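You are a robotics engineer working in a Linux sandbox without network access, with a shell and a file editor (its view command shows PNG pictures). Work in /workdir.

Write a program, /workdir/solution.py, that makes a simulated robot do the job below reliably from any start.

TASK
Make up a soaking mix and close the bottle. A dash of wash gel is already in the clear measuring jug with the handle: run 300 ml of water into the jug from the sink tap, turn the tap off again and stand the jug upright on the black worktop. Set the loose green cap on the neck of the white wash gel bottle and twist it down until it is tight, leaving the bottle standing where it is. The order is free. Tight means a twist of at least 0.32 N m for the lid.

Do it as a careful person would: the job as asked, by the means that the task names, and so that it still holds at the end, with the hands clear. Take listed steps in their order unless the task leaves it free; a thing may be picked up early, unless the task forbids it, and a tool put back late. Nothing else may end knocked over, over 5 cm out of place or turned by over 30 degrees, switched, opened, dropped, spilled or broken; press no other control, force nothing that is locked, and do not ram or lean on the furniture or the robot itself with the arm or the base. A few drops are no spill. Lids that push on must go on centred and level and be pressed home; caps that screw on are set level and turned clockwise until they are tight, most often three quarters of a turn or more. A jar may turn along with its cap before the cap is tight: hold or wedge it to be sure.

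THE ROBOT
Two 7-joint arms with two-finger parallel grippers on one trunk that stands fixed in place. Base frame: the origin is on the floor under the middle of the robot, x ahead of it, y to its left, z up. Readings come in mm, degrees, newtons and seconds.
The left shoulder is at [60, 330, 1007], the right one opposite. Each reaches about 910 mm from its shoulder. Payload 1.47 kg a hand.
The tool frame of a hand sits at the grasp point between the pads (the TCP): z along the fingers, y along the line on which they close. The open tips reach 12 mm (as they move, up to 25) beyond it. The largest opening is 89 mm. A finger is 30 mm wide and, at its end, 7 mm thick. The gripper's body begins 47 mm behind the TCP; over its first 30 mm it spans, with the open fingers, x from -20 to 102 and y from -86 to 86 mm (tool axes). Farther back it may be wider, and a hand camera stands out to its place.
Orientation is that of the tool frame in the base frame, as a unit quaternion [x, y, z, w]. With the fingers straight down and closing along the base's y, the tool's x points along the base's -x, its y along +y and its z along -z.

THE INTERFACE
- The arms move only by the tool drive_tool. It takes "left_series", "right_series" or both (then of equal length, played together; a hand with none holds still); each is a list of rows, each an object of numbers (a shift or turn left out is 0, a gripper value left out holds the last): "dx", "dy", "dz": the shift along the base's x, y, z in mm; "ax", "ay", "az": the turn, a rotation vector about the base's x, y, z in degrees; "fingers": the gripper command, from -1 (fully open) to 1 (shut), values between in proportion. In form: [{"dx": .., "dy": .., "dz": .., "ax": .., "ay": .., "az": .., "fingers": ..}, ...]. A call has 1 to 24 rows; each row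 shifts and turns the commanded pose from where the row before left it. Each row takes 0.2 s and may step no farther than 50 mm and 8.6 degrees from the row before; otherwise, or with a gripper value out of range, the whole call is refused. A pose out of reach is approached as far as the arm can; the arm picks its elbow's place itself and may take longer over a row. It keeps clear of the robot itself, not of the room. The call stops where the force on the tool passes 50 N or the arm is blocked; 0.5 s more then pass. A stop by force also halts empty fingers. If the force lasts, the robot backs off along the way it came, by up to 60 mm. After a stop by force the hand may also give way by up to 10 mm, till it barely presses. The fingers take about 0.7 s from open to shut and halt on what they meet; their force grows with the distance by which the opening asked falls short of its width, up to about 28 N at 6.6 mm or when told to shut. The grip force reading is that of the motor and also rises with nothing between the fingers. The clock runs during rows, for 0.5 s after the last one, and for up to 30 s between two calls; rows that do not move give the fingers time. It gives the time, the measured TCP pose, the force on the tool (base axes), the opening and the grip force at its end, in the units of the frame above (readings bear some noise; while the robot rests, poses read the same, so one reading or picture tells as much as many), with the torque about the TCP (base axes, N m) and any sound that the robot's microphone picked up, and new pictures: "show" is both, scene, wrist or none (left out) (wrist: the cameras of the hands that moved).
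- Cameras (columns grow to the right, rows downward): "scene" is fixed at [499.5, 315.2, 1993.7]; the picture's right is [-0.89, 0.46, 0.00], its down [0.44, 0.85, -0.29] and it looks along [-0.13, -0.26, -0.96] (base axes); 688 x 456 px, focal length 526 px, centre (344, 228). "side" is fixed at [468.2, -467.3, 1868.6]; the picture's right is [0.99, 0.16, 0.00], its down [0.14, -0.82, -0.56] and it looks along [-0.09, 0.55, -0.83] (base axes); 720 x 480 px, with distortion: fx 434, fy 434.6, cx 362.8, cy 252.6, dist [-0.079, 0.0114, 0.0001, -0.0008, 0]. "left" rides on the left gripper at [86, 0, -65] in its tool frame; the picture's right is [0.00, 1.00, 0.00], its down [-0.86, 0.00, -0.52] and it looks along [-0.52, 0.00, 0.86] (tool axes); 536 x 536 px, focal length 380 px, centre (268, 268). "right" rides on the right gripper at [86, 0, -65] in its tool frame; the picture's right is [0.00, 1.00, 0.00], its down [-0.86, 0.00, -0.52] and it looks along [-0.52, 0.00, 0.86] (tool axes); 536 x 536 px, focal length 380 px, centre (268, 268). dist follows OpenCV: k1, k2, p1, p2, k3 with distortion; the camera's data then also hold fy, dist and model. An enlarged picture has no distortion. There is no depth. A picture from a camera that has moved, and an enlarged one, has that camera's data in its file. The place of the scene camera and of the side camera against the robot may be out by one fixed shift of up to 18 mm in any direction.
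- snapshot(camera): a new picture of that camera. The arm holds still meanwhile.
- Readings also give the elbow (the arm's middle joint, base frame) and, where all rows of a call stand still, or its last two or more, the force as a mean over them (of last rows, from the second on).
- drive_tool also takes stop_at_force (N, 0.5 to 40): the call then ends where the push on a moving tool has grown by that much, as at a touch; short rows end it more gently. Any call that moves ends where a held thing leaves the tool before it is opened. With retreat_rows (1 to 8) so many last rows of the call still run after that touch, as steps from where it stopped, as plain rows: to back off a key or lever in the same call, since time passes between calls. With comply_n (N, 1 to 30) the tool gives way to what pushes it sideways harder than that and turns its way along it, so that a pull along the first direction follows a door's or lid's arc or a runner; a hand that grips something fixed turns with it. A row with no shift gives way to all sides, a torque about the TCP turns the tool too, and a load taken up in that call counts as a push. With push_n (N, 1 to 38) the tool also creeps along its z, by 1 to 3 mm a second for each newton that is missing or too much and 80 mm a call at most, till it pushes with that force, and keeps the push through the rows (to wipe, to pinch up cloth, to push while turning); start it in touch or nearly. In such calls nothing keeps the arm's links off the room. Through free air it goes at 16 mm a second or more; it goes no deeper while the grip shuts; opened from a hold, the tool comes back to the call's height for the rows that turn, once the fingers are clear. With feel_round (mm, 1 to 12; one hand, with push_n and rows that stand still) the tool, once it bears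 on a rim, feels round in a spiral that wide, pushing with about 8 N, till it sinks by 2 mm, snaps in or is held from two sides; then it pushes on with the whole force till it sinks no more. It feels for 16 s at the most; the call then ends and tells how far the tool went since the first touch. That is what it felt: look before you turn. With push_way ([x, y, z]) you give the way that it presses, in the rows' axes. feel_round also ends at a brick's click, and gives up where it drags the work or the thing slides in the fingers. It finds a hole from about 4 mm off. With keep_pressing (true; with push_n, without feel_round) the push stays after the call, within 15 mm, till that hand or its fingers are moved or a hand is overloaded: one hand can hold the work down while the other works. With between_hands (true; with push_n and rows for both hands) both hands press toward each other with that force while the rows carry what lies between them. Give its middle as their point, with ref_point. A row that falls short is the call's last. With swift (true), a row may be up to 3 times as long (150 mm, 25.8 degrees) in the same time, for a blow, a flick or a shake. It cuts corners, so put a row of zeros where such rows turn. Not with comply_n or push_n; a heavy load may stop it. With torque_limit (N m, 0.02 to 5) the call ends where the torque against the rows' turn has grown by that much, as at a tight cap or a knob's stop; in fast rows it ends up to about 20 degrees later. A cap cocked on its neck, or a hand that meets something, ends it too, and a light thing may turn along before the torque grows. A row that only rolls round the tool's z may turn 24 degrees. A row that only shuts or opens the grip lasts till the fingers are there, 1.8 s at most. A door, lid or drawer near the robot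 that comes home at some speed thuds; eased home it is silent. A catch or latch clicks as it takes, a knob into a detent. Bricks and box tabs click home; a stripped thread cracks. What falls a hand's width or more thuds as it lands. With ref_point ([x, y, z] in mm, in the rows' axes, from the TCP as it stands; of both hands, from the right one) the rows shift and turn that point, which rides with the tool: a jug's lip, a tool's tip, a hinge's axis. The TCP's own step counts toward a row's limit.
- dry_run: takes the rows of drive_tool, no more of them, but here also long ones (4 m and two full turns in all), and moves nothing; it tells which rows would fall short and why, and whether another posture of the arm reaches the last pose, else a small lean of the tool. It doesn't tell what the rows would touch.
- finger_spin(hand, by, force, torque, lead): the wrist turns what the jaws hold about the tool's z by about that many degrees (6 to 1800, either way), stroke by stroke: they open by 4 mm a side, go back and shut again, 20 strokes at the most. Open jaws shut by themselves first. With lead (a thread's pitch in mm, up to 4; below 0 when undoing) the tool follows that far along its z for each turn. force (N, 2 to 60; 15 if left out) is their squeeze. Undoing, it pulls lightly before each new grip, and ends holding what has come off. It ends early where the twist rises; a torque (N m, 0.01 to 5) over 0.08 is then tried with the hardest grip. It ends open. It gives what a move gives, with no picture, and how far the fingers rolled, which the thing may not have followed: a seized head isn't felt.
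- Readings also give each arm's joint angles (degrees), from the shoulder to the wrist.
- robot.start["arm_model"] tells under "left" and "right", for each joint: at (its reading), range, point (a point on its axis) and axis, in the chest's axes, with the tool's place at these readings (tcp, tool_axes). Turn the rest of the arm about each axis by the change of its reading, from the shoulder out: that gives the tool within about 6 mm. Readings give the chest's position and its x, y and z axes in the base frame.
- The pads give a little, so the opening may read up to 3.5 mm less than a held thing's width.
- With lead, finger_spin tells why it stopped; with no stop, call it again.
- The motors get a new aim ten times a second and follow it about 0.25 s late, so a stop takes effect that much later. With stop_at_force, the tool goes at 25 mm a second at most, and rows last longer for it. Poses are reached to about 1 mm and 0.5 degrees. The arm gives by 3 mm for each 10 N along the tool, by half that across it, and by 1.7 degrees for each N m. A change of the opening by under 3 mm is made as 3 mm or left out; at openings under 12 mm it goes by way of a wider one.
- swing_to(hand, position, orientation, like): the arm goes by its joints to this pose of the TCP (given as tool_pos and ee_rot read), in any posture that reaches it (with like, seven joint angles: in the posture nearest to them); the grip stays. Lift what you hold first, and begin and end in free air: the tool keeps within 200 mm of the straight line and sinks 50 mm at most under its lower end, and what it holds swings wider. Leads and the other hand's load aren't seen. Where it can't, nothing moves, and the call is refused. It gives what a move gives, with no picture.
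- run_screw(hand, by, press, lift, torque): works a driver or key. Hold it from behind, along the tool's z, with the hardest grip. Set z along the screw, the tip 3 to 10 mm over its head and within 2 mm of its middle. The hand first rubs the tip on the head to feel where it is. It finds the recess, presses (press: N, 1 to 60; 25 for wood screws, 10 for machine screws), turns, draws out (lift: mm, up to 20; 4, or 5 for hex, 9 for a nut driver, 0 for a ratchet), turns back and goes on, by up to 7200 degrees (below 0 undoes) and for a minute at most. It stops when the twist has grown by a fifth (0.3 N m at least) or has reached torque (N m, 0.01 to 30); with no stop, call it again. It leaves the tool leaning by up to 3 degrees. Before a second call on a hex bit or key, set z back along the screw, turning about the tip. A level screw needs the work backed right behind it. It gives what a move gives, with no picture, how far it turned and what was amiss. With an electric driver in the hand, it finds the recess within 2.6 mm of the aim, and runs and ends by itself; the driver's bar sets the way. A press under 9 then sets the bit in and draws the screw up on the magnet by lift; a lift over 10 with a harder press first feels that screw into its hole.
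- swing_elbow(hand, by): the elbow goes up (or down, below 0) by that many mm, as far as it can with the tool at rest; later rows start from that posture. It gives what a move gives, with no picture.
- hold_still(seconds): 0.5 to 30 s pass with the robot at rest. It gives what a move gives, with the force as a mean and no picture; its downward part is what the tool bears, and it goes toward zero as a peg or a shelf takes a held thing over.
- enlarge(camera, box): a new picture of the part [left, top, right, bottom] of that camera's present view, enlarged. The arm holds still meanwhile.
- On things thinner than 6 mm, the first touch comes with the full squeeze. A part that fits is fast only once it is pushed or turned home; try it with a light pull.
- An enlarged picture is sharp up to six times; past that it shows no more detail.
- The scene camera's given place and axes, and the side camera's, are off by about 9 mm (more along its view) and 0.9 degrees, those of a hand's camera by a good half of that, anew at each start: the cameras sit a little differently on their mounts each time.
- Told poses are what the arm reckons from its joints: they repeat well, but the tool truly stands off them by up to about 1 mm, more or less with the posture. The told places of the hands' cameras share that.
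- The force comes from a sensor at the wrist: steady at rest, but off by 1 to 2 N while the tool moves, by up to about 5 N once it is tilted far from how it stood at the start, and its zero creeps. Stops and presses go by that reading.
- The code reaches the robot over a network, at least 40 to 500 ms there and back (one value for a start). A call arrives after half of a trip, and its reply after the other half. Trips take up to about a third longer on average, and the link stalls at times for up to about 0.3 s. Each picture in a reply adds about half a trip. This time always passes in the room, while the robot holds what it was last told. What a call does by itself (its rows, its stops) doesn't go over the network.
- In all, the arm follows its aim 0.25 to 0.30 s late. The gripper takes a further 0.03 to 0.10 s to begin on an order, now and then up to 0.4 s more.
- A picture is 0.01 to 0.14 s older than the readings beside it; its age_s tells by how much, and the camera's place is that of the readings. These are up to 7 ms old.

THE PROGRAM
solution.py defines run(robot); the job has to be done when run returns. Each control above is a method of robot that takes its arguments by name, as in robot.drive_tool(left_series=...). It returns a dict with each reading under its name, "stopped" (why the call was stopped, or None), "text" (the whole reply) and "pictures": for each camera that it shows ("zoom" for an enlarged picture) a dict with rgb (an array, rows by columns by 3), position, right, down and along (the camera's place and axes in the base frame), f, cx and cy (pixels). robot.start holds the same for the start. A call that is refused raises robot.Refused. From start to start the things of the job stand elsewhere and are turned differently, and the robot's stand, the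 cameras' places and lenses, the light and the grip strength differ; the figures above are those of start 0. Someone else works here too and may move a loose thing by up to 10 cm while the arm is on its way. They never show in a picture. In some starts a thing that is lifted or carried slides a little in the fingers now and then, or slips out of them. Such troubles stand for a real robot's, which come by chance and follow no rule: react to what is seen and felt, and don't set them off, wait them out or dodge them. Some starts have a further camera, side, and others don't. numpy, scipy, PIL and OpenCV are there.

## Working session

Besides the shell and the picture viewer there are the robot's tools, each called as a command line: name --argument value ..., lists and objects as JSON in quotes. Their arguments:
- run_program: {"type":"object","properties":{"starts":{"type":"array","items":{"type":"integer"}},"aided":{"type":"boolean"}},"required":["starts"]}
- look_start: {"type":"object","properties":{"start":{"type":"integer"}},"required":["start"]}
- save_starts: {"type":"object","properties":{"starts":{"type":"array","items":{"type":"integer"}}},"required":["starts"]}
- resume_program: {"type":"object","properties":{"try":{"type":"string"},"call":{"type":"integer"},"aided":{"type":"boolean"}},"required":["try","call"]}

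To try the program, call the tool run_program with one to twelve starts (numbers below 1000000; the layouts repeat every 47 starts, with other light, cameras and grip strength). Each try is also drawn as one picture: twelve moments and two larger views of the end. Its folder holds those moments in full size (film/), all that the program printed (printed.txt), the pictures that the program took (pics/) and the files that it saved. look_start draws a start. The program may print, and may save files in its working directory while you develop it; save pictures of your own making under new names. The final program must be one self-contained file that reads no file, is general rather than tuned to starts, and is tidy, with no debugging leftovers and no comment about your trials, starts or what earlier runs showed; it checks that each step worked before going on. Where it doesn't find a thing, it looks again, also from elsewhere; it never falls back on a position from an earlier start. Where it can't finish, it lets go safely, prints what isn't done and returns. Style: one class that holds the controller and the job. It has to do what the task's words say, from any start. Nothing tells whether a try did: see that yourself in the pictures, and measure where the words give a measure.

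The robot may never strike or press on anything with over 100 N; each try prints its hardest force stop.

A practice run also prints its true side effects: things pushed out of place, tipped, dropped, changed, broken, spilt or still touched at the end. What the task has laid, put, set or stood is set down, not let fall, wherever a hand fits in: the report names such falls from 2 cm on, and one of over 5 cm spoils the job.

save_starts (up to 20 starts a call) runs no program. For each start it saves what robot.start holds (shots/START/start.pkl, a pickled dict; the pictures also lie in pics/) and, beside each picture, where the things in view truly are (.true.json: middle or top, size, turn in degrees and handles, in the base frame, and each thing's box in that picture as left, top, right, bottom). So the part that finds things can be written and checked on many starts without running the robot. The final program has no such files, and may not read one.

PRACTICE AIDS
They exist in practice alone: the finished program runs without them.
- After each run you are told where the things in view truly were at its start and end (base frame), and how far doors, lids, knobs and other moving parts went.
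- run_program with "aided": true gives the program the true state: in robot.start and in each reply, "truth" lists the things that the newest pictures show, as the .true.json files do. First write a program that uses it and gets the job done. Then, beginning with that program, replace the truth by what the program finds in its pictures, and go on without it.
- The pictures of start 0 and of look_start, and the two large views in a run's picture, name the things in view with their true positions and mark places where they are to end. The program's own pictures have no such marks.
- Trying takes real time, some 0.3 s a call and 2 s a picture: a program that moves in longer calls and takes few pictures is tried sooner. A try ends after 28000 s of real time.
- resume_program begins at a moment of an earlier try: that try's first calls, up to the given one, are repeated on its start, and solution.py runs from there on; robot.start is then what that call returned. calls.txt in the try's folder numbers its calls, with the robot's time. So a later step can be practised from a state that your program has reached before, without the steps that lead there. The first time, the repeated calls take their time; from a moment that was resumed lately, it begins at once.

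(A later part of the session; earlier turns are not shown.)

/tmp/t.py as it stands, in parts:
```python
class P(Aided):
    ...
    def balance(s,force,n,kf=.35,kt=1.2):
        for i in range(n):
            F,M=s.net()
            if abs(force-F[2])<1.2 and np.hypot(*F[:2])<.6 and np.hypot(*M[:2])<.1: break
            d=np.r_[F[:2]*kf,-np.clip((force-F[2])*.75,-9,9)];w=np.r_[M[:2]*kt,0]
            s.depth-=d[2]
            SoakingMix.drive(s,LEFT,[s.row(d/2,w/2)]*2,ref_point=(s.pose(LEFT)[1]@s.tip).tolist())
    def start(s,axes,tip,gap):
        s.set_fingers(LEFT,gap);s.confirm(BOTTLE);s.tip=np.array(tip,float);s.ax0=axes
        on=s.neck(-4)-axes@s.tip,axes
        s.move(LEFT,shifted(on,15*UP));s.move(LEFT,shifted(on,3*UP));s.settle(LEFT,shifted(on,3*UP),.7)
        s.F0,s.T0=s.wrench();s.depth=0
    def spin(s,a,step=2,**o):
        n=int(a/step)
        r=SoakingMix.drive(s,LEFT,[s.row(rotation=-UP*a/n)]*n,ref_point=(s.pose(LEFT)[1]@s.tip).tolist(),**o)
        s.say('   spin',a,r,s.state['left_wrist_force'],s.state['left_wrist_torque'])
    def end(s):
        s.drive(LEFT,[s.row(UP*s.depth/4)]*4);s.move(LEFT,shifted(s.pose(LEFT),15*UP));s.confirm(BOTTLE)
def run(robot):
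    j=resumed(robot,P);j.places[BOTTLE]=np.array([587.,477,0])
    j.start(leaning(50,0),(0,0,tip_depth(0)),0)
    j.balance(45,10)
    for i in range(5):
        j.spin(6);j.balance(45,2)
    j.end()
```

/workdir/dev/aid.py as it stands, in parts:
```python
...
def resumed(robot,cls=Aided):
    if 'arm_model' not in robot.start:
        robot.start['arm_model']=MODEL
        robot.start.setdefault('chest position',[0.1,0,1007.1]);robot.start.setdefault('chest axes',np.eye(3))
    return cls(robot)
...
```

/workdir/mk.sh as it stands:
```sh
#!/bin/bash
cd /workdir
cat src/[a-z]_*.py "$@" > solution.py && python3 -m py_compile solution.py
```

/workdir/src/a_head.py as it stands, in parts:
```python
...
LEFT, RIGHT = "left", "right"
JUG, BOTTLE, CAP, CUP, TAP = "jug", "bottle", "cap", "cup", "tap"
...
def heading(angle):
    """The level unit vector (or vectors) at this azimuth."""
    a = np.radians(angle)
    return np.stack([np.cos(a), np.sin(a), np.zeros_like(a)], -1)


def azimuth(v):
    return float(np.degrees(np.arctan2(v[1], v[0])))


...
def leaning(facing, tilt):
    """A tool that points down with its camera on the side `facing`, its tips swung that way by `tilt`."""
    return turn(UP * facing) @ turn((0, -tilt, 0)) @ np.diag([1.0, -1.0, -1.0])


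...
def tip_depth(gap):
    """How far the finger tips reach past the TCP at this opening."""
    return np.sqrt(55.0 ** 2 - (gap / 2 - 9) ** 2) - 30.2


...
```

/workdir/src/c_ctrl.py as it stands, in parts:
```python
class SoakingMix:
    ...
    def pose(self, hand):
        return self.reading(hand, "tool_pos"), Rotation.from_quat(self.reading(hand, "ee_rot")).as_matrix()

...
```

```bash
cd /workdir && for r in 005 006 007 008 009; do echo == $r; wc -l runs/${r}_start1/printed.txt; done; cut -c1-190 runs/008_start1/printed.txt | head -60
```

```text
== 005
117 runs/005_start1/printed.txt
== 006
81 runs/006_start1/printed.txt
== 007
25 runs/007_start1/printed.txt
== 008
41 runs/008_start1/printed.txt
== 009
36 runs/009_start1/printed.txt
ik [ 64. -16. -30. 111.  -0.  44. -13.]
 t 3.3 left [519.5, 39.6, 1194.4] [0.869, -0.358, 0.316, 0.13] F [-0.3, -0.4, 0.0] None T [0.03, 0.0, 0.08] gap 88.8 0.0 q [66.1, -16.8, -31.6, 111.4, -1.2, 43.7, -11.7] 
 t 7.1 left [518.9, 39.6, 1044.5] [0.868, -0.359, 0.316, 0.131] F [-0.2, -0.3, 0.0] None T [0.02, 0.0, 0.07] gap 32.7 0.1 q [67.5, -13.0, -35.5, 132.6, 6.1, 19.2, -19.9] 
       [('measuring jug', [577.0, 69.0, 985.0], -10.0, 0)]
 t 8.7 left [519.0, 39.7, 1045.1] [0.868, -0.359, 0.316, 0.131] F [-0.3, -0.2, -0.1] [-0.26, -0.2, -0.13] T [0.01, -0.02, 0.07] gap 32.7 0.0 q [67.4, -13.0, -35.4, 132.6, 6.0, 19.3, -19.8] 
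 t 9.8 left [519.2, 39.7, 1045.5] [0.868, -0.36, 0.318, 0.129] F [-1.0, -0.2, 2.2] [-0.43, -0.04, 0.69] T [0.1, -0.11, 0.08] gap 9.2 24.8 q [67.2, -13.0, -35.1, 132.6, 5.5, 19.1, -19.5] 
       [('measuring jug', [578.0, 68.0, 985.0], -12.0, 0)]
 t 12.6 left [519.0, 39.3, 1059.5] [0.868, -0.359, 0.316, 0.132] F [-0.2, -0.1, -1.3] [-0.31, -0.14, -1.33] T [-0.04, 0.05, 0.05] gap 8.9 25.1 q [66.3, -13.9, -34.2, 131.0, 4.6, 21.8, -18.4]
       [('measuring jug', [576.0, 66.0, 997.0], -11.0, 3)]
ik [-29.   1.   8. 103.  67.  72. -24.]
 t 18.4 right [626.9, -337.9, 1168.3] [0.836, -0.13, 0.225, -0.483] F [-0.6, 1.1, -0.4] None T [-0.04, -0.07, -0.16] gap 88.8 0.1 q [-31.5, 1.4, 10.8, 103.6, 67.2, 72.0, -24.5] 
 t 20.5 right [686.6, -338.1, 1039.2] [0.836, -0.13, 0.225, -0.483] F [-0.8, 0.6, -0.3] None T [-0.01, -0.07, -0.15] gap 60.1 0.1 q [-28.1, 17.5, 12.2, 102.3, 70.7, 61.7, -37.2] 
 t 22.9 right [722.0, -284.2, 1007.9] [0.836, -0.131, 0.224, -0.483] F [-0.7, 0.8, -0.3] None T [-0.02, -0.08, -0.15] gap 60.1 0.1 q [-20.1, 23.5, 11.9, 98.9, 74.0, 54.4, -38.1] 
 t 24.9 right [721.9, -284.5, 1007.7] [0.837, -0.131, 0.225, -0.481] F [-3.8, 0.1, 0.3] [-1.42, 0.51, -0.04] T [-0.25, 0.02, -0.18] gap 33.3 25.2 q [-20.0, 23.4, 11.9, 99.0, 73.7, 54.2, -37.
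       [('sink tap', [774.0, -283.0, 997.0], 0.4, None)]
 t 28.2 left [531.0, -273.6, 1059.4] [0.869, -0.358, 0.315, 0.132] F [0.2, -0.4, -1.3] None T [0.01, 0.11, 0.05] gap 8.9 25.0 q [72.0, 34.6, -26.8, 74.8, 15.4, 34.2, 0.3] 
       [('measuring jug', [588.0, -247.0, 997.0], -11.0, 3), ('sink tap', [774.0, -283.0, 997.0], 0.3, None)]
 t 29.9 left [530.7, -273.5, 1059.5] [0.869, -0.358, 0.316, 0.132] F [-0.2, -0.2, -1.2] [-0.19, -0.13, -1.23] T [-0.01, 0.07, 0.06] gap 8.9 24.8 q [72.0, 34.6, -26.8, 74.8, 15.4, 34.2, 0.3] 
 t 31.5 left [530.7, -273.5, 1059.5] [0.869, -0.358, 0.316, 0.132] F [-0.1, -0.1, -1.3] [-0.2, -0.13, -1.22] T [-0.03, 0.06, 0.05] gap 8.9 24.8 q [72.0, 34.6, -26.8, 74.8, 15.4, 34.2, 0.3] 
 t 33.0 left [530.7, -273.5, 1059.5] [0.869, -0.358, 0.316, 0.132] F [-0.3, -0.1, -1.3] [-0.18, -0.12, -1.21] T [-0.03, 0.05, 0.05] gap 8.9 24.9 q [72.0, 34.6, -26.8, 74.8, 15.4, 34.2, 0.3] 
open t 33.8 right [722.1, -284.8, 1009.9] [0.844, -0.142, 0.204, -0.475] F [-3.8, 0.5, -1.1] None T [-0.27, -0.07, -0.27] gap 32.7 24.6 q [-19.3, 23.6, 11.1, 97.5, 70.6, 54.9, -33.1] 
       [('sink tap', [774.0, -283.0, 998.0], 2.0, None)]
    34.9 [-0.2, -0.09, -1.19] [-0.02, 0.06, 0.06] {'stopped': None}
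    35.9 [-0.2, -0.09, -1.18] [-0.03, 0.06, 0.05] {'stopped': None}
open t 36.7 right [722.9, -284.4, 1013.5] [0.85, -0.156, 0.18, -0.47] F [-4.1, 0.4, -1.8] None T [-0.4, 0.04, -0.22] gap 32.7 24.6 q [-18.6, 24.1, 10.4, 95.4, 67.3, 56.2, -27.5] 
       [('sink tap', [774.0, -283.0, 998.0], 4.8, None)]
    37.8 [-0.19, -0.09, -1.24] [-0.04, 0.06, 0.05] {'stopped': None}
    38.8 [-0.2, -0.09, -1.3] [-0.02, 0.07, 0.06] {'stopped': None}
open t 39.6 right [723.7, -284.6, 1017.1] [0.855, -0.166, 0.155, -0.466] F [-6.3, 0.7, -1.2] None T [-0.49, 0.1, -0.2] gap 32.7 25.4 q [-18.1, 25.1, 9.6, 92.7, 64.0, 58.4, -22.4] 
       [('sink tap', [775.0, -283.0, 999.0], 7.7, None)]
    40.7 [-0.21, -0.03, -1.41] [-0.03, 0.08, 0.05] {'stopped': None}
    41.7 [-0.22, -0.02, -1.53] [-0.06, 0.07, 0.04] {'stopped': None}
open t 42.5 right [725.5, -284.5, 1020.3] [0.859, -0.178, 0.134, -0.462] F [-5.6, 0.6, -2.0] None T [-0.5, 0.09, -0.23] gap 32.3 25.2 q [-17.5, 26.0, 9.0, 90.3, 61.4, 60.2, -17.7] 
       [('sink tap', [775.0, -283.0, 1000.0], 10.6, None)]
    43.7 [-0.22, -0.04, -1.79] [-0.04, 0.07, 0.06] {'stopped': None}
    44.7 [-0.22, -0.04, -1.97] [-0.07, 0.09, 0.04] {'stopped': None}
shut t 46.1 right [721.3, -284.4, 1007.5] [0.841, -0.135, 0.219, -0.476] F [-5.3, 0.8, 0.6] None T [-0.44, 0.22, -0.32] gap 32.7 25.1 q [-19.8, 23.2, 11.8, 98.9, 72.8, 53.9, -36.6] 
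       [('measuring jug', [588.0, -247.0, 997.0], -11.0, 3), ('sink tap', [774.0, -283.0, 997.0], -0.0, None)]
 t 47.7 left [530.7, -273.7, 1059.6] [0.868, -0.358, 0.317, 0.13] F [-0.2, 0.0, -2.1] [-0.22, -0.02, -2.08] T [-0.06, 0.1, 0.05] gap 8.9 24.5 q [72.2, 34.6, -26.9, 74.9, 15.2, 34.1, 0.4] 
 t 49.2 left [530.7, -273.7, 1059.6] [0.868, -0.358, 0.317, 0.13] F [-0.3, -0.1, -2.1] [-0.23, -0.04, -2.07] T [-0.04, 0.09, 0.06] gap 8.9 25.0 q [72.2, 34.6, -26.9, 74.9, 15.2, 34.1, 0.4] 
 t 50.8 left [530.7, -273.7, 1059.6] [0.868, -0.358, 0.317, 0.13] F [-0.3, 0.0, -2.1] [-0.23, -0.03, -2.07] T [-0.06, 0.09, 0.05] gap 8.9 24.9 q [72.2, 34.6, -26.9, 74.9, 15.2, 34.1, 0.5] 
```

```bash
cd /workdir && cut -c1-190 runs/009_start1/printed.txt | head -70; grep -A40 '>> tighten_gripped' runs/015_start0/log.txt | cut -c1-170 | grep -E 'twist|TRUE|<<'
```

```text
STOPPED stopped in row 6 (left hand): the force on the tool changed by as much as was asked; the commanded pose now lies on the row's line, as far along as the tool got
(1, 0) [588.0, 476.0, 1019.0] [ 589.6  475.8 1149.5] [ 589.5  475.4 1144.3] [-0.1, -0.1, 0.4]
       [('wash gel bottle', [588.0, 476.0, 1019.0], 172.0, 0), ('lid', [589.0, 476.0, 1126.0], -90.0, 0)]
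STOPPED stopped in row 6 (left hand): the force on the tool changed by as much as was asked; the commanded pose now lies on the row's line, as far along as the tool got
(2, 0) [588.0, 476.0, 1019.0] [ 590.7  476.1 1149.3] [ 590.4  476.  1144.3] [0.0, 0.0, 0.3]
       [('wash gel bottle', [588.0, 476.0, 1019.0], 172.0, 0), ('lid', [590.0, 476.0, 1126.0], -90.0, 0)]
STOPPED stopped in row 6 (left hand): the force on the tool changed by as much as was asked; the commanded pose now lies on the row's line, as far along as the tool got
(3, 0) [588.0, 476.0, 1019.0] [ 591.3  475.8 1149. ] [ 591.   475.2 1144.5] [-0.1, -0.2, 0.2]
       [('wash gel bottle', [588.0, 476.0, 1019.0], 172.0, 0), ('lid', [591.0, 476.0, 1126.0], -90.0, 0)]
STOPPED stopped in row 12 (left hand): the force on the tool changed by as much as was asked; the commanded pose now lies on the row's line, as far along as the tool got
(-1, 0) [588.0, 476.0, 1019.0] [ 586.9  475.9 1150. ] [ 587.2  475.8 1135. ] [-0.3, 0.2, 0.3]
       [('wash gel bottle', [587.0, 476.0, 1019.0], 172.0, 0), ('lid', [587.0, 476.0, 1116.0], -90.0, 0)]
STOPPED stopped in row 7 (left hand): the force on the tool changed by as much as was asked; the commanded pose now lies on the row's line, as far along as the tool got
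(-2, 0) [586.0, 476.0, 1019.0] [ 584.3  476.4 1150.6] [ 584.3  476.7 1144.3] [-0.3, 0.3, 0.4]
       [('wash gel bottle', [586.0, 476.0, 1019.0], 172.0, 0), ('lid', [584.0, 477.0, 1126.0], -90.0, 0)]
STOPPED stopped in row 7 (left hand): the force on the tool changed by as much as was asked; the commanded pose now lies on the row's line, as far along as the tool got
(-3, 0) [586.0, 476.0, 1019.0] [ 582.9  476.6 1150. ] [ 582.7  476.2 1144.1] [-0.5, 0.2, 0.6]
       [('wash gel bottle', [586.0, 476.0, 1019.0], 172.0, 0), ('lid', [582.0, 477.0, 1126.0], -90.0, 0)]
STOPPED stopped in row 11 (left hand): the force on the tool changed by as much as was asked; the commanded pose now lies on the row's line, as far along as the tool got
(0, 1) [586.0, 476.0, 1019.0] [ 585.6  477.  1149.6] [ 585.7  476.6 1134.7] [-0.7, 0.1, 0.2]
       [('wash gel bottle', [586.0, 477.0, 1019.0], 173.0, 0), ('lid', [586.0, 477.0, 1117.0], -90.0, 0)]
STOPPED stopped in row 6 (left hand): the force on the tool changed by as much as was asked; the commanded pose now lies on the row's line, as far along as the tool got
(0, 2) [586.0, 477.0, 1019.0] [ 586.2  478.8 1149.5] [ 586.4  479.7 1144.2] [-0.3, -0.1, 0.3]
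       [('wash gel bottle', [586.0, 477.0, 1019.0], 173.0, 0), ('lid', [586.0, 480.0, 1126.0], -90.0, 0)]
STOPPED stopped in row 6 (left hand): the force on the tool changed by as much as was asked; the commanded pose now lies on the row's line, as far along as the tool got
(0, 3) [586.0, 477.0, 1019.0] [ 585.8  480.2 1150.2] [ 586.3  480.5 1144.1] [-0.3, 0.1, 0.2]
       [('wash gel bottle', [586.0, 477.0, 1019.0], 173.0, 0), ('lid', [586.0, 481.0, 1126.0], -90.0, 0)]
STOPPED stopped in row 12 (left hand): the force on the tool changed by as much as was asked; the commanded pose now lies on the row's line, as far along as the tool got
(0, -1) [586.0, 477.0, 1019.0] [ 585.9  476.5 1150.5] [ 586.1  475.6 1134.7] [-0.1, -0.2, -0.2]
       [('wash gel bottle', [586.0, 476.0, 1019.0], 173.0, 0), ('lid', [586.0, 476.0, 1117.0], -90.0, 0)]
STOPPED stopped in row 7 (left hand): the force on the tool changed by as much as was asked; the commanded pose now lies on the row's line, as far along as the tool got
(0, -2) [586.0, 475.0, 1019.0] [ 585.8  473.2 1150.9] [ 585.8  472.8 1144.1] [-0.5, 0.1, 0.5]
       [('wash gel bottle', [586.0, 475.0, 1019.0], 173.0, 0), ('lid', [586.0, 473.0, 1126.0], -90.0, 0)]
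STOPPED stopped in row 6 (left hand): the force on the tool changed by as much as was asked; the commanded pose now lies on the row's line, as far along as the tool got
(0, -3) [586.0, 475.0, 1019.0] [ 586.5  471.6 1149.6] [ 585.7  471.7 1144.2] [-0.4, 0.0, 0.4]
       [('wash gel bottle', [586.0, 475.0, 1019.0], 173.0, 0), ('lid', [585.0, 472.0, 1126.0], -90.0, 0)]
   twist 0.010 [-0.05, -0.06, 0.01] [-0.4, 0.3, 0.1] [-0.39, 0.23, 0.06]
   twist 0.180 [-0.11, -0.04, 0.18] [-0.1, 0.8, 0.1] [-0.03, 0.43, -0.1]
   twist 0.170 [0.3, 0.13, 0.17] [0.4, 1.4, 0.1] [0.56, 1.22, -0.1]
   twist 0.252 [0.3, 0.17, 0.25] [-0.5, 1.7, -0.2] [-0.48, 1.85, -0.17]
   twist 0.280 [0.23, 0.09, 0.28] [0.4, 2.2, 0.1] [0.22, 2.13, 0.13]
   twist 0.300 [0.37, 0.16, 0.3] [-0.3, 1.4, 0.4] [0.03, 1.33, 0.41]
   twist 0.370 [0.3, 0.12, 0.37] [0.4, 1.3, 0.3] [0.35, 1.36, 0.25]
   twist 0.371 [0.18, 0.26, 0.37] [0.0, 2.6, 0.4] [0.0, 2.37, 0.43]
   twist 0.471 [0.19, 0.05, 0.47] [0.5, 1.2, 0.5] [0.27, 1.46, 0.3]
   twist 0.510 [0.26, 0.11, 0.51] [0.8, 1.3, 0.0] [0.63, 1.71, 0.21]
   twist 0.010 [-0.01, -0.02, 0.01] [-0.1, 0.0, -0.3] [-0.23, -0.17, -0.09]
<< tighten_gripped 0.5005799201147938 cpu 0.2 water 316.0
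```

```bash
cd /workdir && cut -c1-210 runs/006_start1/printed.txt | sed -e 's/q \[.*//' | head -81; echo; cut -c1-210 runs/007_start1/printed.txt | sed -e 's/q \[.*//'
```

```text
 t 18.5 left [587.9, 475.7, 1134.7] [-0.571, 0.821, -0.003, 0.002] F [0.2, -0.4, 5.1] None T [-0.01, 0.08, 0.03] gap 37.3 24.8 
grip t 24.3 left [588.0, 476.0, 1130.1] [1.0, 0.002, 0.0, 0.002] F [-0.3, 0.4, 0.1] [-0.18, 0.19, 0.05] T [-0.02, -0.06, -0.01] gap 37.3 24.5 
push 10 t 26.0 left [587.7, 476.0, 1130.1] [1.0, 0.001, 0.002, 0.003] F [0.7, -0.2, 10.4] [0.5, -0.37, 9.19] T [-0.18, 0.06, -0.03] gap 37.3 24.7 
       [('wash gel bottle', [588.0, 476.0, 1019.0], 168.0, 0), ('lid', [588.0, 476.0, 1116.0], -110.0, 0)]
0 t 27.8 left [587.8, 475.8, 1129.8] [0.967, -0.255, 0.002, 0.004] F [0.6, 0.1, 9.5] None T [-0.18, -0.04, 0.02] gap 37.3 24.6 
       [('wash gel bottle', [588.0, 476.0, 1019.0], 168.0, 0), ('lid', [588.0, 476.0, 1116.0], -140.0, 0)]
1 t 29.6 left [588.0, 475.5, 1129.6] [0.867, -0.499, 0.002, 0.003] F [0.1, -0.3, 9.6] None T [-0.14, 0.23, 0.03] gap 37.3 24.9 
       [('wash gel bottle', [588.0, 476.0, 1019.0], 167.0, 0), ('lid', [587.0, 476.0, 1116.0], -170.0, 0)]
relax t 31.2 left [588.0, 475.5, 1129.6] [0.867, -0.498, 0.001, 0.004] F [0.2, -0.2, 2.9] [0.02, -0.08, 3.79] T [-0.11, 0.06, 0.0] gap 37.3 25.1 
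grip t 35.8 left [587.4, 476.2, 1134.3] [1.0, -0.001, 0.001, 0.002] F [-0.6, -0.1, 0.0] [-0.48, -0.17, 0.02] T [-0.03, -0.05, 0.01] gap 37.6 24.4 
push 20 t 37.4 left [587.0, 476.1, 1134.2] [1.0, -0.001, 0.008, 0.001] F [0.2, -1.2, 20.2] [0.19, -1.05, 15.83] T [-0.13, -0.01, 0.04] gap 37.6 25.2 
       [('wash gel bottle', [588.0, 476.0, 1019.0], 167.0, 0), ('lid', [588.0, 476.0, 1116.0], -170.0, 0)]
0 t 39.2 left [587.3, 476.1, 1133.8] [0.966, -0.26, 0.008, -0.002] F [-0.9, -1.4, 19.7] None T [-0.12, -0.08, 0.04] gap 37.6 24.4 
       [('wash gel bottle', [588.0, 476.0, 1019.0], 167.0, 0), ('lid', [588.0, 476.0, 1115.0], 160.0, 0)]
1 t 41.0 left [587.5, 476.3, 1133.4] [0.866, -0.5, 0.007, -0.002] F [-0.7, -1.0, 17.9] None T [-0.13, -0.03, 0.03] gap 37.6 24.9 
       [('wash gel bottle', [588.0, 476.0, 1019.0], 167.0, 0), ('lid', [588.0, 476.0, 1115.0], 130.0, 0)]
relax t 42.6 left [587.8, 476.2, 1133.5] [0.866, -0.5, 0.004, -0.001] F [0.5, 0.5, 2.9] [0.07, 0.12, 5.56] T [0.01, -0.33, 0.02] gap 37.6 24.6 
grip t 47.3 left [587.7, 476.1, 1134.0] [1.0, 0.0, 0.0, -0.001] F [-0.9, -0.4, 2.8] [-0.67, -0.34, 1.84] T [-0.04, -0.01, 0.0] gap 37.3 24.5 
push 30 t 48.9 left [587.2, 476.0, 1133.7] [1.0, -0.001, 0.01, -0.002] F [-2.9, -2.9, 29.1] [-1.92, -1.94, 21.73] T [-0.13, 0.03, 0.01] gap 37.3 24.9 
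       [('wash gel bottle', [588.0, 476.0, 1019.0], 167.0, 0), ('lid', [588.0, 476.0, 1115.0], 130.0, 0)]
0 t 50.7 left [587.4, 476.0, 1132.3] [0.966, -0.259, 0.01, -0.005] F [-1.7, -2.0, 29.1] None T [-0.15, 0.07, 0.04] gap 37.3 24.8 
       [('wash gel bottle', [588.0, 476.0, 1019.0], 167.0, 0), ('lid', [588.0, 476.0, 1115.0], 100.0, 0)]
1 t 52.5 left [587.4, 476.0, 1131.4] [0.865, -0.501, 0.009, -0.008] F [-0.9, -1.9, 28.9] None T [-0.12, 0.11, 0.04] gap 37.3 24.9 
       [('wash gel bottle', [588.0, 476.0, 1019.0], 167.0, 0), ('lid', [588.0, 476.0, 1114.0], 70.0, 0)]
relax t 54.1 left [588.8, 476.1, 1131.3] [0.865, -0.501, 0.003, -0.004] F [-0.2, -0.1, 2.5] [-0.15, -0.41, 7.87] T [0.04, -0.21, 0.0] gap 37.3 24.8 
grip t 58.9 left [588.1, 476.0, 1134.7] [1.0, 0.003, -0.002, -0.001] F [-0.3, 0.2, 0.0] [-0.31, 0.08, 0.04] T [-0.02, -0.05, 0.0] gap 37.3 25.0 
push 30 t 60.5 left [588.0, 475.8, 1133.7] [1.0, 0.001, 0.01, -0.004] F [-1.6, -2.2, 28.7] [-1.13, -1.4, 20.93] T [-0.09, 0.0, -0.03] gap 37.3 25.1 
       [('wash gel bottle', [588.0, 476.0, 1019.0], 167.0, 0), ('lid', [588.0, 476.0, 1114.0], 70.0, 0)]
0 t 62.3 left [588.0, 475.8, 1131.2] [0.967, -0.255, 0.008, -0.006] F [-1.6, -2.7, 28.0] None T [-0.14, 0.08, 0.04] gap 37.6 24.9 
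       [('wash gel bottle', [588.0, 476.0, 1019.0], 167.0, 0), ('lid', [588.0, 476.0, 1114.0], 41.0, 0)]
1 t 64.1 left [587.7, 475.9, 1125.7] [0.869, -0.495, 0.004, -0.008] F [-1.0, -1.5, 24.8] None T [-0.17, 0.08, 0.16] gap 37.3 23.7 
       [('wash gel bottle', [588.0, 476.0, 1019.0], 167.0, 0), ('lid', [588.0, 476.0, 1114.0], 17.0, 0)]
relax t 65.7 left [588.0, 476.3, 1125.7] [0.867, -0.499, 0.002, -0.004] F [-0.1, 0.1, 2.3] [-0.57, -0.3, 6.69] T [0.04, -0.23, 0.01] gap 37.3 23.4 
grip t 70.3 left [587.7, 476.4, 1134.1] [1.0, 0.0, 0.002, -0.002] F [-0.3, 0.2, 0.1] [-0.32, 0.13, 0.08] T [-0.01, -0.04, 0.0] gap 37.6 24.9 
push 30 t 71.9 left [587.6, 476.2, 1133.3] [1.0, -0.002, 0.013, -0.004] F [-1.7, -2.6, 28.6] [-1.14, -1.66, 20.34] T [-0.07, 0.0, -0.01] gap 37.6 25.2 
       [('wash gel bottle', [588.0, 477.0, 1019.0], 166.0, 0), ('lid', [588.0, 477.0, 1114.0], 16.0, 0)]
0 t 74.1 left [588.6, 477.7, 1124.0] [0.967, -0.255, 0.014, -0.007] F [-0.1, -0.4, 27.7] None T [-0.13, 0.02, 0.22] gap 37.3 23.8 
       [('wash gel bottle', [589.0, 478.0, 1019.0], 154.0, 0), ('lid', [589.0, 478.0, 1114.0], -1.0, 0)]
1 t 76.1 left [588.3, 476.8, 1120.5] [0.867, -0.498, 0.012, -0.008] F [-0.9, -0.7, 27.9] None T [-0.11, 0.12, 0.21] gap 37.3 23.3 
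       [('wash gel bottle', [588.0, 478.0, 1019.0], 124.0, 0), ('lid', [588.0, 477.0, 1114.0], -30.0, 0)]
relax t 77.7 left [588.5, 476.9, 1120.5] [0.866, -0.5, 0.008, -0.005] F [1.3, 0.7, 2.7] [0.87, 0.72, 7.76] T [0.02, -0.32, 0.05] gap 37.3 23.4 
grip t 82.3 left [588.4, 475.3, 1134.5] [1.0, 0.0, -0.002, 0.001] F [-0.2, 0.8, -0.2] [-0.32, 0.56, -0.11] T [-0.05, -0.04, -0.01] gap 37.3 24.5 
push 30 t 83.9 left [587.7, 476.9, 1134.0] [1.0, -0.001, 0.011, -0.003] F [-0.5, 1.5, 28.4] [-0.26, 1.33, 19.99] T [0.04, -0.04, -0.09] gap 37.3 25.2 
       [('wash gel bottle', [588.0, 477.0, 1019.0], 124.0, 0), ('lid', [588.0, 477.0, 1114.0], -30.0, 0)]
0 t 86.1 left [588.5, 475.7, 1127.7] [0.967, -0.254, 0.011, -0.002] F [0.9, -1.1, 27.7] None T [-0.09, 0.01, 0.22] gap 37.3 24.3 
       [('wash gel bottle', [589.0, 476.0, 1019.0], 101.0, 0), ('lid', [589.0, 476.0, 1114.0], -54.0, 0)]
1 t 87.9 left [588.3, 475.6, 1120.6] [0.868, -0.496, 0.009, -0.006] F [0.7, -0.8, 27.7] None T [-0.1, 0.03, 0.18] gap 37.3 24.3 
       [('wash gel bottle', [589.0, 475.0, 1019.0], 75.0, 0), ('lid', [589.0, 475.0, 1114.0], -81.0, 0)]
relax t 89.5 left [588.3, 475.1, 1120.6] [0.866, -0.499, 0.006, -0.004] F [1.5, 1.0, 2.7] [1.59, 0.63, 8.18] T [-0.02, -0.4, 0.06] gap 37.3 23.4 
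grip t 94.1 left [588.0, 475.8, 1133.7] [1.0, -0.002, 0.0, -0.001] F [0.0, -0.4, -0.1] [-0.16, -0.27, -0.06] T [-0.01, -0.03, -0.01] gap 37.3 24.4 
push 30 t 95.7 left [587.8, 474.9, 1133.3] [1.0, -0.003, 0.013, -0.002] F [-1.6, -3.9, 28.4] [-1.05, -2.66, 19.87] T [-0.12, -0.06, -0.03] gap 37.3 25.3 
       [('wash gel bottle', [589.0, 475.0, 1019.0], 75.0, 0), ('lid', [589.0, 475.0, 1114.0], -81.0, 0)]
0 t 97.5 left [589.3, 476.9, 1129.1] [0.966, -0.258, 0.014, -0.006] F [2.7, 0.4, 27.1] None T [-0.14, -0.05, 0.12] gap 37.3 24.3 
       [('wash gel bottle', [590.0, 477.0, 1019.0], 49.0, 0), ('lid', [590.0, 477.0, 1114.0], -107.0, 0)]
1 t 99.3 left [588.5, 477.7, 1122.7] [0.869, -0.495, 0.01, -0.009] F [-0.4, -0.7, 26.2] None T [-0.17, 0.07, 0.26] gap 37.6 23.8 
       [('wash gel bottle', [589.0, 477.0, 1019.0], 25.0, 0), ('lid', [589.0, 477.0, 1114.0], -131.0, 0)]
relax t 100.9 left [588.8, 477.5, 1122.8] [0.866, -0.499, 0.005, -0.006] F [0.6, 1.5, 2.6] [0.62, 1.05, 7.29] T [0.17, -0.3, 0.03] gap 37.3 24.5 
grip t 105.0 left [588.1, 476.2, 1134.8] [1.0, -0.001, 0.0, 0.0] F [-0.3, 0.4, 0.1] [-0.24, 0.37, 0.02] T [-0.06, -0.04, 0.01] gap 37.3 24.3 
push 30 t 106.6 left [587.8, 476.4, 1134.0] [1.0, -0.002, 0.013, -0.003] F [-2.1, -1.5, 29.0] [-1.32, -0.73, 19.82] T [-0.07, -0.02, -0.01] gap 37.3 25.5 
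       [('wash gel bottle', [589.0, 477.0, 1019.0], 25.0, 0), ('lid', [589.0, 477.0, 1114.0], -131.0, 0)]
0 t 108.9 left [589.1, 476.1, 1127.8] [0.967, -0.256, 0.012, -0.006] F [0.3, -0.4, 27.8] None T [-0.16, -0.04, 0.21] gap 37.3 24.9 
       [('wash gel bottle', [590.0, 476.0, 1019.0], 1.0, 0), ('lid', [590.0, 476.0, 1114.0], -155.0, 0)]
1 t 110.7 left [588.5, 476.6, 1125.1] [0.867, -0.498, 0.011, -0.01] F [0.8, 0.4, 27.5] None T [-0.1, 0.07, 0.23] gap 37.6 24.5 
       [('wash gel bottle', [589.0, 477.0, 1019.0], -28.0, 0), ('lid', [589.0, 477.0, 1114.0], 176.0, 0)]
relax t 112.2 left [588.9, 476.5, 1125.0] [0.866, -0.5, 0.004, -0.006] F [1.1, 1.0, 2.8] [1.15, 0.78, 8.0] T [0.04, -0.38, 0.06] gap 37.3 24.7 
grip t 117.9 left [587.9, 476.1, 1133.7] [1.0, 0.0, -0.002, 0.002] F [-0.1, 0.2, 0.0] [-0.15, 0.11, 0.03] T [-0.05, -0.01, 0.0] gap 37.3 24.6 
push 30 t 119.5 left [587.0, 475.9, 1133.3] [1.0, -0.002, 0.013, 0.0] F [-3.1, -2.5, 28.8] [-2.09, -1.72, 17.71] T [-0.12, -0.02, -0.04] gap 37.3 24.6 
       [('wash gel bottle', [588.0, 476.0, 1019.0], -28.0, 0), ('lid', [588.0, 476.0, 1114.0], 176.0, 0)]
0 t 121.7 left [588.5, 476.9, 1126.5] [0.966, -0.257, 0.014, -0.005] F [2.8, 0.0, 27.5] None T [-0.12, -0.05, 0.16] gap 37.3 24.9 
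       [('wash gel bottle', [590.0, 477.0, 1019.0], -51.0, 0), ('lid', [590.0, 477.0, 1114.0], 153.0, 0)]
1 t 123.4 left [588.6, 476.5, 1115.0] [0.867, -0.499, 0.01, -0.007] F [-1.1, -0.8, 25.1] None T [-0.2, 0.11, 0.18] gap 37.3 23.9 
       [('wash gel bottle', [589.0, 476.0, 1019.0], -71.0, 0), ('lid', [589.0, 476.0, 1114.0], 133.0, 0)]
relax t 125.0 left [588.5, 476.6, 1115.0] [0.866, -0.5, 0.005, -0.004] F [1.2, 0.5, 2.8] [0.92, 0.18, 7.51] T [0.01, -0.34, 0.04] gap 37.3 24.1 
grip t 130.1 left [588.3, 476.0, 1133.8] [1.0, -0.001, 0.001, -0.001] F [-0.1, 0.0, 0.0] [-0.16, 0.05, -0.11] T [-0.03, -0.02, 0.0] gap 37.3 25.0 
push 30 t 131.7 left [587.8, 475.2, 1133.5] [1.0, -0.001, 0.015, -0.003] F [-2.8, -2.6, 28.4] [-1.6, -2.09, 19.43] T [-0.1, 0.02, 0.05] gap 37.3 24.8 
       [('wash gel bottle', [589.0, 476.0, 1019.0], -71.0, 0), ('lid', [589.0, 476.0, 1114.0], 133.0, 0)]
0 t 133.5 left [589.2, 476.7, 1124.4] [0.966, -0.256, 0.018, -0.005] F [2.0, 1.0, 28.0] None T [-0.15, 0.0, 0.18] gap 37.3 24.3 
       [('wash gel bottle', [590.0, 477.0, 1019.0], -100.0, 0), ('lid', [590.0, 477.0, 1114.0], 104.0, 0)]
1 t 135.3 left [589.0, 476.7, 1110.3] [0.867, -0.498, 0.009, -0.001] F [0.2, -0.3, 21.9] None T [-0.22, 0.28, 0.06] gap 37.3 24.8 
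       [('wash gel bottle', [589.0, 476.0, 1019.0], -123.0, 0), ('lid', [589.0, 476.0, 1114.0], 81.0, 0)]
relax t 136.9 left [588.5, 475.9, 1110.7] [0.865, -0.502, 0.006, 0.0] F [1.4, 0.2, 2.4] [1.33, 0.24, 6.75] T [-0.04, -0.18, 0.04] gap 37.3 25.3 

STOPPED stopped in row 9 (left hand): the force on the tool changed by as much as was asked; the commanded pose now lies on the row's line, as far along as the tool got
 t 84.5 left [587.9, 476.6, 1146.3] [1.0, 0.0, -0.001, 0.001] F [-0.3, 0.4, 0.7] None T [-0.02, -0.04, 0.0] gap 17.2 0.0 
       [('wash gel bottle', [588.0, 477.0, 1019.0], 123.0, 0), ('lid', [588.0, 477.0, 1114.0], -31.0, 0)]
20 t 88.8 left [586.7, 477.9, 1145.8] [0.992, -0.127, 0.007, -0.003] F [-0.5, 0.4, 19.6] None T [0.01, 0.16, 0.18] gap 17.5 1.3 
       [('wash gel bottle', [588.0, 480.0, 1019.0], 111.0, 0), ('lid', [588.0, 480.0, 1114.0], -44.0, 0)]
20 t 90.6 left [587.2, 478.2, 1145.8] [0.966, -0.257, 0.006, -0.004] F [-0.8, 0.8, 19.5] None T [0.03, 0.06, 0.16] gap 17.5 1.9 
       [('wash gel bottle', [589.0, 480.0, 1019.0], 98.0, 0), ('lid', [589.0, 480.0, 1114.0], -58.0, 0)]
30 t 96.3 left [586.3, 479.3, 1145.5] [0.926, -0.377, 0.007, -0.007] F [-2.8, 0.5, 30.1] None T [0.12, 0.1, 0.27] gap 13.2 1.1 
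       [('wash gel bottle', [589.0, 482.0, 1019.0], 87.0, 0), ('lid', [589.0, 482.0, 1114.0], -69.0, 0)]
30 t 98.1 left [587.4, 479.4, 1145.5] [0.868, -0.496, 0.011, -0.012] F [-0.2, 1.2, 30.6] None T [0.17, -0.03, 0.23] gap 13.5 2.9 
       [('wash gel bottle', [592.0, 482.0, 1019.0], 73.0, 0), ('lid', [592.0, 482.0, 1114.0], -83.0, 0)]
38 t 102.5 left [588.4, 480.0, 1144.9] [0.797, -0.604, 0.011, -0.019] F [0.7, 1.8, 38.1] None T [-0.01, -0.22, 0.29] gap 14.5 4.3 
       [('wash gel bottle', [594.0, 482.0, 1019.0], 61.0, 0), ('lid', [594.0, 482.0, 1114.0], -97.0, 0)]
38 t 104.3 left [588.2, 477.9, 1145.2] [0.712, -0.702, 0.012, -0.019] F [0.8, -0.2, 37.8] None T [-0.22, -0.19, 0.35] gap 14.5 3.6 
       [('wash gel bottle', [594.0, 479.0, 1019.0], 47.0, 0), ('lid', [594.0, 479.0, 1114.0], -112.0, 0)]
down t 105.3 left [588.3, 477.9, 1145.1] [0.711, -0.703, 0.012, -0.019] F [0.1, -0.1, 39.2] None T [-0.24, -0.18, 0.32] gap 14.5 3.7 
 t 107.0 left [588.6, 477.3, 1145.0] [-0.612, 0.791, -0.014, 0.019] F [0.4, -0.7, 40.2] None T [-0.37, -0.13, 0.35] gap 14.5 3.4 
       [('wash gel bottle', [594.0, 476.0, 1019.0], 34.0, 0), ('lid', [594.0, 476.0, 1114.0], -126.0, 0)]
down t 108.0 left [588.6, 477.3, 1145.0] [-0.612, 0.791, -0.014, 0.02] F [0.9, -0.6, 40.7] None T [-0.4, -0.13, 0.32] gap 14.5 3.7 
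 t 109.8 left [588.8, 476.2, 1145.2] [-0.504, 0.863, -0.013, 0.019] F [2.9, -1.5, 40.3] None T [-0.51, -0.13, 0.26] gap 13.9 3.4 
       [('wash gel bottle', [593.0, 474.0, 1019.0], 23.0, 0), ('lid', [593.0, 474.0, 1114.0], -137.0, 0)]
down t 110.8 left [588.8, 476.1, 1145.1] [-0.503, 0.864, -0.014, 0.019] F [2.3, -1.2, 41.9] None T [-0.53, -0.11, 0.22] gap 13.9 2.8 
 t 112.6 left [588.9, 474.8, 1145.3] [-0.385, 0.923, -0.011, 0.02] F [3.6, -2.9, 41.9] None T [-0.68, 0.0, 0.23] gap 13.9 2.5 
       [('wash gel bottle', [591.0, 473.0, 1019.0], 14.0, 0), ('lid', [591.0, 473.0, 1114.0], -147.0, 0)]
STOPPED stopped in row 6 (left hand): the held thing left the tool; the commanded pose is now the measured one
```

resume_program --try "017_start1" --call 70 --aided true

```text
start 1: the program ran to its end; ended at 161 s after 54 calls; force stops 0; side effects: none; picture: runs/018_start1/film.png
truly, at the start (base frame, mm): measuring jug middle [577.0, 69.0, 985.0], turned -10.0 degrees; black worktop top [630.0, 650.0, 920.0], turned -90.0 degrees; wash gel bottle middle [588.0, 476.0, 1019.0], turned 172.0 degrees
truly, at the end (base frame, mm): measuring jug middle [577.0, 69.0, 985.0], turned -10.0 degrees; wash gel bottle middle [587.0, 477.0, 1019.0], turned 165.0 degrees; lid middle [587.0, 477.0, 1114.0], turned 56.0 degrees; sink tap middle [774.0, -283.0, 997.0], turned to -0.0 degrees (shut 0.0, open 50.0); dosing cup middle [830.0, 200.0, 955.0], turned -90.0 degrees; laundry soap bar middle [805.0, -385.0, 969.0], turned -95.0 degrees
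truly, parts that move: sink tap turns from 0 (shut) to 50 (open) degrees: -0 at the start, -0 to -0 on the way, -0 at the end; tumble dryer programme dial turns from -144 (shut) to 144 (open) degrees: 0 at the start, 0 to 0 on the way, 0 at the end; tumble dryer delay key slides from 0 (shut) to 3 (open) mm: -0 at the start, -0 to -0 on the way, -0 at the end; tumble dryer level key slides from 0 (shut) to 3 (open) mm: -0 at the start, -0 to -0 on the way, -0 at the end; tumble dryer power key slides from 0 (shut) to 3 (open) mm: -0 at the start, -0 to -0 on the way, -0 at the end; tumble dryer time key slides from 0 (shut) to 3 (open) mm: -0 at the start, -0 to -0 on the way, -0 at the end; tumble dryer buzzer key slides from 0 (shut) to 3 (open) mm: -0 at the start, -0 to -0 on the way, -0 at the end; tumble dryer start key slides from 0 (shut) to 3 (open) mm: -0 at the start, -0 to -0 on the way, -0 at the end
```

```bash
cd /workdir && cut -c1-200 runs/018_start1/log.txt | sed -e 's/ q \[.*//' | grep -v ' l n='
```

```text
    TRUE [('measuring jug', [577.0, 69.0, 985.0], -10.0, 0), ('wash gel bottle', [587.0, 477.0, 1019.0], 167.0, 0), ('lid', [587.0, 477.0, 1114.0], 67.0, 0), ('sink tap', [774.0, -283.0, 997.0], -0.0,
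   settled [ 0.2  -0.4   0.24]
    F [0. 0. 0.] M [-0.01  0.    0.  ] tip [ 587.2  476.6 1125.2] tilt [0.  0.  0.1] g 0.0
    F [0.4 0.2 7. ] M [-0.05  0.05  0.01] tip [ 587.1  476.9 1121.4] tilt [-0.  -0.3  0.1] g 0.0
    F [ 0.8  0.2 18.6] M [-0.13  0.13  0.02] tip [ 587.1  476.9 1121.2] tilt [ 0.1 -1.   0.1] g 0.0
    F [-1.7 -0.8 30.5] M [-0.22  0.23  0.02] tip [ 587.1  476.9 1121. ] tilt [ 0.  -1.4  0.1] g 0.0
    F [-0.  -0.2 41.8] M [-0.27  0.28  0.03] tip [ 587.2  476.8 1121.1] tilt [-0.4 -1.9  0.1] g 0.0
    F [-0.6 -0.2 44.1] M [-0.22  0.22  0.03] tip [ 587.2  476.8 1121.1] tilt [-0.7 -1.8  0.1] g 0.0
    F [-0.1 -0.2 45.7] M [-0.15  0.15  0.03] tip [ 587.2  476.8 1121.1] tilt [-0.6 -1.4  0.1] g 0.0
    F [-0.3 -0.2 44.4] M [-0.14  0.14  0.02] tip [ 587.2  477.  1121. ] tilt [-0.5 -1.3 -0. ] g 0.0
    F [-0.3 -0.2 44.4] M [-0.15  0.14  0.02] tip [ 587.2  477.  1121. ] tilt [-0.5 -1.3 -0. ] g 0.0
    F [-1.4 -0.4 45.6] M [-0.03  0.04  0.02] tip [ 587.3  476.9 1120.9] tilt [-0.9 -1.2 -0. ] g 0.0
   spin 6 None [1.8, 0.3, 43.9] [-0.07, -0.02, 0.28]
    F [ 2.   0.2 44.1] M [-0.06  0.09  0.25] tip [ 587.2  477.  1120.9] tilt [-0.7 -1.1 -5.6] g 0.0
    F [-1.1 -0.9 45.7] M [-0.04  0.09  0.21] tip [ 587.3  476.9 1120.9] tilt [-0.8 -1.  -5.7] g 0.0
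   spin 6 None [1.1, 0.1, 43.9] [-0.06, -0.06, 0.34]
    F [ 1.4 -0.  44.2] M [-0.04  0.05  0.28] tip [ 587.4  476.9 1120.9] tilt [ -0.7  -1.  -11.8] g 0.0
    F [ 1.2 -0.  45.6] M [-0.04  0.06  0.23] tip [ 587.4  476.8 1120.9] tilt [ -0.8  -1.  -11.9] g 0.0
   spin 6 None [-1.6, -0.7, 45.7] [-0.12, 0.05, 0.35]
    F [-1.1 -0.8 45.5] M [-0.04  0.04  0.3 ] tip [ 587.4  476.8 1120.9] tilt [ -0.5  -0.5 -17.8] g 0.0
    F [-0.8 -0.6 44.2] M [-0.03  0.03  0.25] tip [ 587.4  476.8 1120.9] tilt [ -0.5  -0.5 -18. ] g 0.0
   spin 6 None [1.6, 0.8, 45.0] [0.0, -0.02, 0.34]
    F [ 1.7  0.7 45.2] M [-0.    0.05  0.28] tip [ 587.3  476.7 1120.9] tilt [ -0.3  -0.4 -23.8] g 0.0
    F [-0.8 -0.1 45.2] M [0.02 0.02 0.24] tip [ 587.4  476.7 1120.9] tilt [ -0.4  -0.3 -23.8] g 0.0
   spin 6 None [-0.9, -0.5, 43.8] [-0.06, 0.03, 0.34]
    F [-0.6 -0.6 43.9] M [-0.03  0.05  0.29] tip [ 587.5  476.8 1120.8] tilt [  0.   -0.1 -29.8] g 0.0
    F [-0.4 -0.5 45.4] M [-0.04  0.09  0.24] tip [ 587.4  476.7 1120.8] tilt [  0.   -0.1 -29.9] g 0.0
    TRUE [('measuring jug', [577.0, 69.0, 985.0], -10.0, 0), ('wash gel bottle', [587.0, 477.0, 1019.0], 165.0, 0), ('lid', [587.0, 477.0, 1114.0], 56.0, 0), ('sink tap', [774.0, -283.0, 997.0], -0.0,
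```

```bash
cd /workdir && grep -E '<< plan_cap|>> tighten' runs/017_start{18,6,3}/log.txt; sed -n 78,90p runs/017_start18/calls.txt; grep -A8 '>> tighten_pressed' runs/017_start18/log.txt | cut -c1-200
```

```text
runs/017_start18/log.txt:<< plan_cap (25, np.float64(2.258597726001369), (56.69483741218558, 100)) cpu 2.3 water 0.0
runs/017_start18/log.txt:>> tighten_pressed
runs/017_start6/log.txt:<< plan_cap (15, np.float64(-22.182384064959855), (29.90255404626421, 45)) cpu 2.5 water 0.0
runs/017_start6/log.txt:>> tighten_pressed
runs/017_start3/log.txt:<< plan_cap (15, np.float64(-6.344774336221262), (63.05648027186353, 100)) cpu 0.6 water 0.0
runs/017_start3/log.txt:>> tighten_pressed
78 125.3 s drive_tool
79 126.4 s drive_tool
80 127.5 s drive_tool
81 128.6 s drive_tool
82 135.3 s drive_tool
83 136.4 s drive_tool
84 137.7 s drive_tool
85 139.0 s drive_tool
86 139.2 s snapshot
87 142.2 s drive_tool
88 143.4 s hold_still
89 144.4 s drive_tool
90 145.5 s drive_tool
>> tighten_pressed
 136.4 l n=1  {'fingers': -0.1711711711711712} [714.8, 409.9, 1138.3] F [-0.1, -0.1, -0.3] T [0.01, -0.02, 0.0] g 52.4 0.1 q [-11, 19, 1, 74, 10, 64, -27]  
 137.7 l n=3   [714.8, 410.1, 1167.8] F [0.2, 0.0, -0.4] T [0.0, 0.0, 0.0] g 52.4 0.1 q [-11, 20, 1, 66, 10, 69, -26]  
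 139.0 l n=1  {'fingers': 0.4144144144144144} [714.8, 410.0, 1168.0] F [0.0, -0.2, -0.4] T [0.01, -0.02, 0.01] g 25.5 0.1 q [-11, 20, 1, 66, 10, 69, -26]  
    TRUE [('measuring jug', [723.0, 50.0, 985.0], 37.0, 0), ('wash gel bottle', [718.0, 412.0, 1019.0], 130.0, 0), ('lid', [718.0, 412.0, 1114.0], 53.0, 0), ('sink tap', [774.0, -283.0, 997.0], -0.0, 
 142.2 l n=11   [719.4, 414.3, 1154.7] F [0.2, -0.2, 0.2] T [0.05, 0.02, 0.0] g 25.5 0.0 q [7, 34, -14, 46, -12, 85, 52]  
   settled [-0.34 -0.35  0.02]
   twist -0.011 [0.02, 0.03, -0.01] [0.3, -0.1, 0.0] [0.22, -0.22, -0.02]
 144.4 l n=2   [719.7, 414.3, 1151.9] F [0.4, -0.1, 2.0] T [0.03, 0.03, 0.0] g 25.5 0.2 q [7, 33, -14, 48, -12, 84, 53]  
```

```bash
cd /workdir && python3 - <<'E'
s=open('/tmp/t.py').read()
s=s[:s.index('def run(robot)')]
s=s.replace("            if abs(force-F[2])<1.2","            if s.tilt: d=heading(azimuth(s.pose(LEFT)[1][:,2]));M=d*(d@M)\n            if abs(force-F[2])<1.2")
s=s.replace("kt=1.2","kt=1.7").replace("kf=.35","kf=.25")
s+='''
def run(robot):
    j=resumed(robot,P);p=j.pose(LEFT)[0]
    if p[0]<650:
        j.places[BOTTLE]=np.array([587.,477,0]);j.tilt=0
        j.start(leaning(50,0),(0,0,tip_depth(27)),27)
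    else:
        j.places[BOTTLE]=np.array([718.,412,0]);j.tilt=25
        j.start(leaning(30,25),(-15,0,tip_depth(30)),30)
    j.balance(46,10)
    for i in range(4):
        j.spin(6);j.balance(46,2)
    j.end()
'''
open('/tmp/t.py','w').write(s)
E
./mk.sh dev/aid.py /tmp/t.py
```

```text
(no output)
```

resume_program --try "017_start1" --call 70 --aided true

```text
start 1: the program ran to its end; ended at 163 s after 49 calls; force stops 1, the hardest at 51 N; side effects: none; picture: runs/019_start1/film.png
truly, at the start (base frame, mm): measuring jug middle [577.0, 69.0, 985.0], turned -10.0 degrees; black worktop top [630.0, 650.0, 920.0], turned -90.0 degrees; wash gel bottle middle [588.0, 476.0, 1019.0], turned 172.0 degrees
truly, at the end (base frame, mm): measuring jug middle [577.0, 69.0, 985.0], turned -10.0 degrees; black worktop top [630.0, 650.0, 920.0], turned -90.0 degrees; wash gel bottle middle [586.0, 475.0, 1019.0], turned 158.0 degrees; lid middle [586.0, 475.0, 1114.0], turned 56.0 degrees; sink tap middle [774.0, -283.0, 997.0], turned to -0.0 degrees (shut 0.0, open 50.0); laundry soap bar middle [805.0, -385.0, 969.0], turned -95.0 degrees
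truly, parts that move: sink tap turns from 0 (shut) to 50 (open) degrees: -0 at the start, -0 to -0 on the way, -0 at the end
```

resume_program --try "017_start18" --call 84 --aided true

```text
start 18: the program ran to its end; ended at 196 s after 48 calls; force stops 0; side effects: none; picture: runs/020_start18/film.png
truly, at the start (base frame, mm): measuring jug middle [723.0, 50.0, 985.0], turned 37.0 degrees; wash gel bottle middle [717.0, 407.0, 1019.0], turned 159.0 degrees; lid middle [570.0, 350.0, 928.0], turned -90.0 degrees; tumble dryer power key middle [354.0, 173.0, 808.0], slid to -0.0 (shut 0.0, open 3.0)
truly, at the end (base frame, mm): measuring jug middle [723.0, 50.0, 985.0], turned 37.0 degrees; black worktop top [630.0, 650.0, 920.0], turned -90.0 degrees; wash gel bottle middle [719.0, 416.0, 1019.0], turned 116.0 degrees; lid middle [719.0, 416.0, 1114.0], turned 30.0 degrees; wrapped flannel pack middle [800.0, 342.0, 1618.0], turned 0.0 degrees; wrapped flannel pack middle [800.0, 354.0, 1645.0], turned 0.0 degrees; dosing cup middle [851.0, 200.0, 955.0], turned -90.0 degrees; sink tap middle [774.0, -283.0, 997.0], turned to -0.0 degrees (shut 0.0, open 50.0); laundry soap bar middle [805.0, -385.0, 969.0], turned -95.0 degrees; wrapped beige towel pack middle [804.0, 618.0, 1641.0], turned -90.0 degrees
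truly, parts that move: tumble dryer power key slides from 0 (shut) to 3 (open) mm: -0 at the start, -0 to -0 on the way, -0 at the end; sink tap turns from 0 (shut) to 50 (open) degrees: -0 at the start, -0 to -0 on the way, -0 at the end; tumble dryer programme dial turns from -144 (shut) to 144 (open) degrees: 0 at the start, 0 to 0 on the way, 0 at the end; tumble dryer delay key slides from 0 (shut) to 3 (open) mm: -0 at the start, -0 to -0 on the way, -0 at the end; tumble dryer level key slides from 0 (shut) to 3 (open) mm: -0 at the start, -0 to -0 on the way, -0 at the end; tumble dryer time key slides from 0 (shut) to 3 (open) mm: -0 at the start, -0 to -0 on the way, -0 at the end; tumble dryer buzzer key slides from 0 (shut) to 3 (open) mm: -0 at the start, -0 to -0 on the way, -0 at the end; tumble dryer start key slides from 0 (shut) to 3 (open) mm: -0 at the start, -0 to -0 on the way, -0 at the end
```

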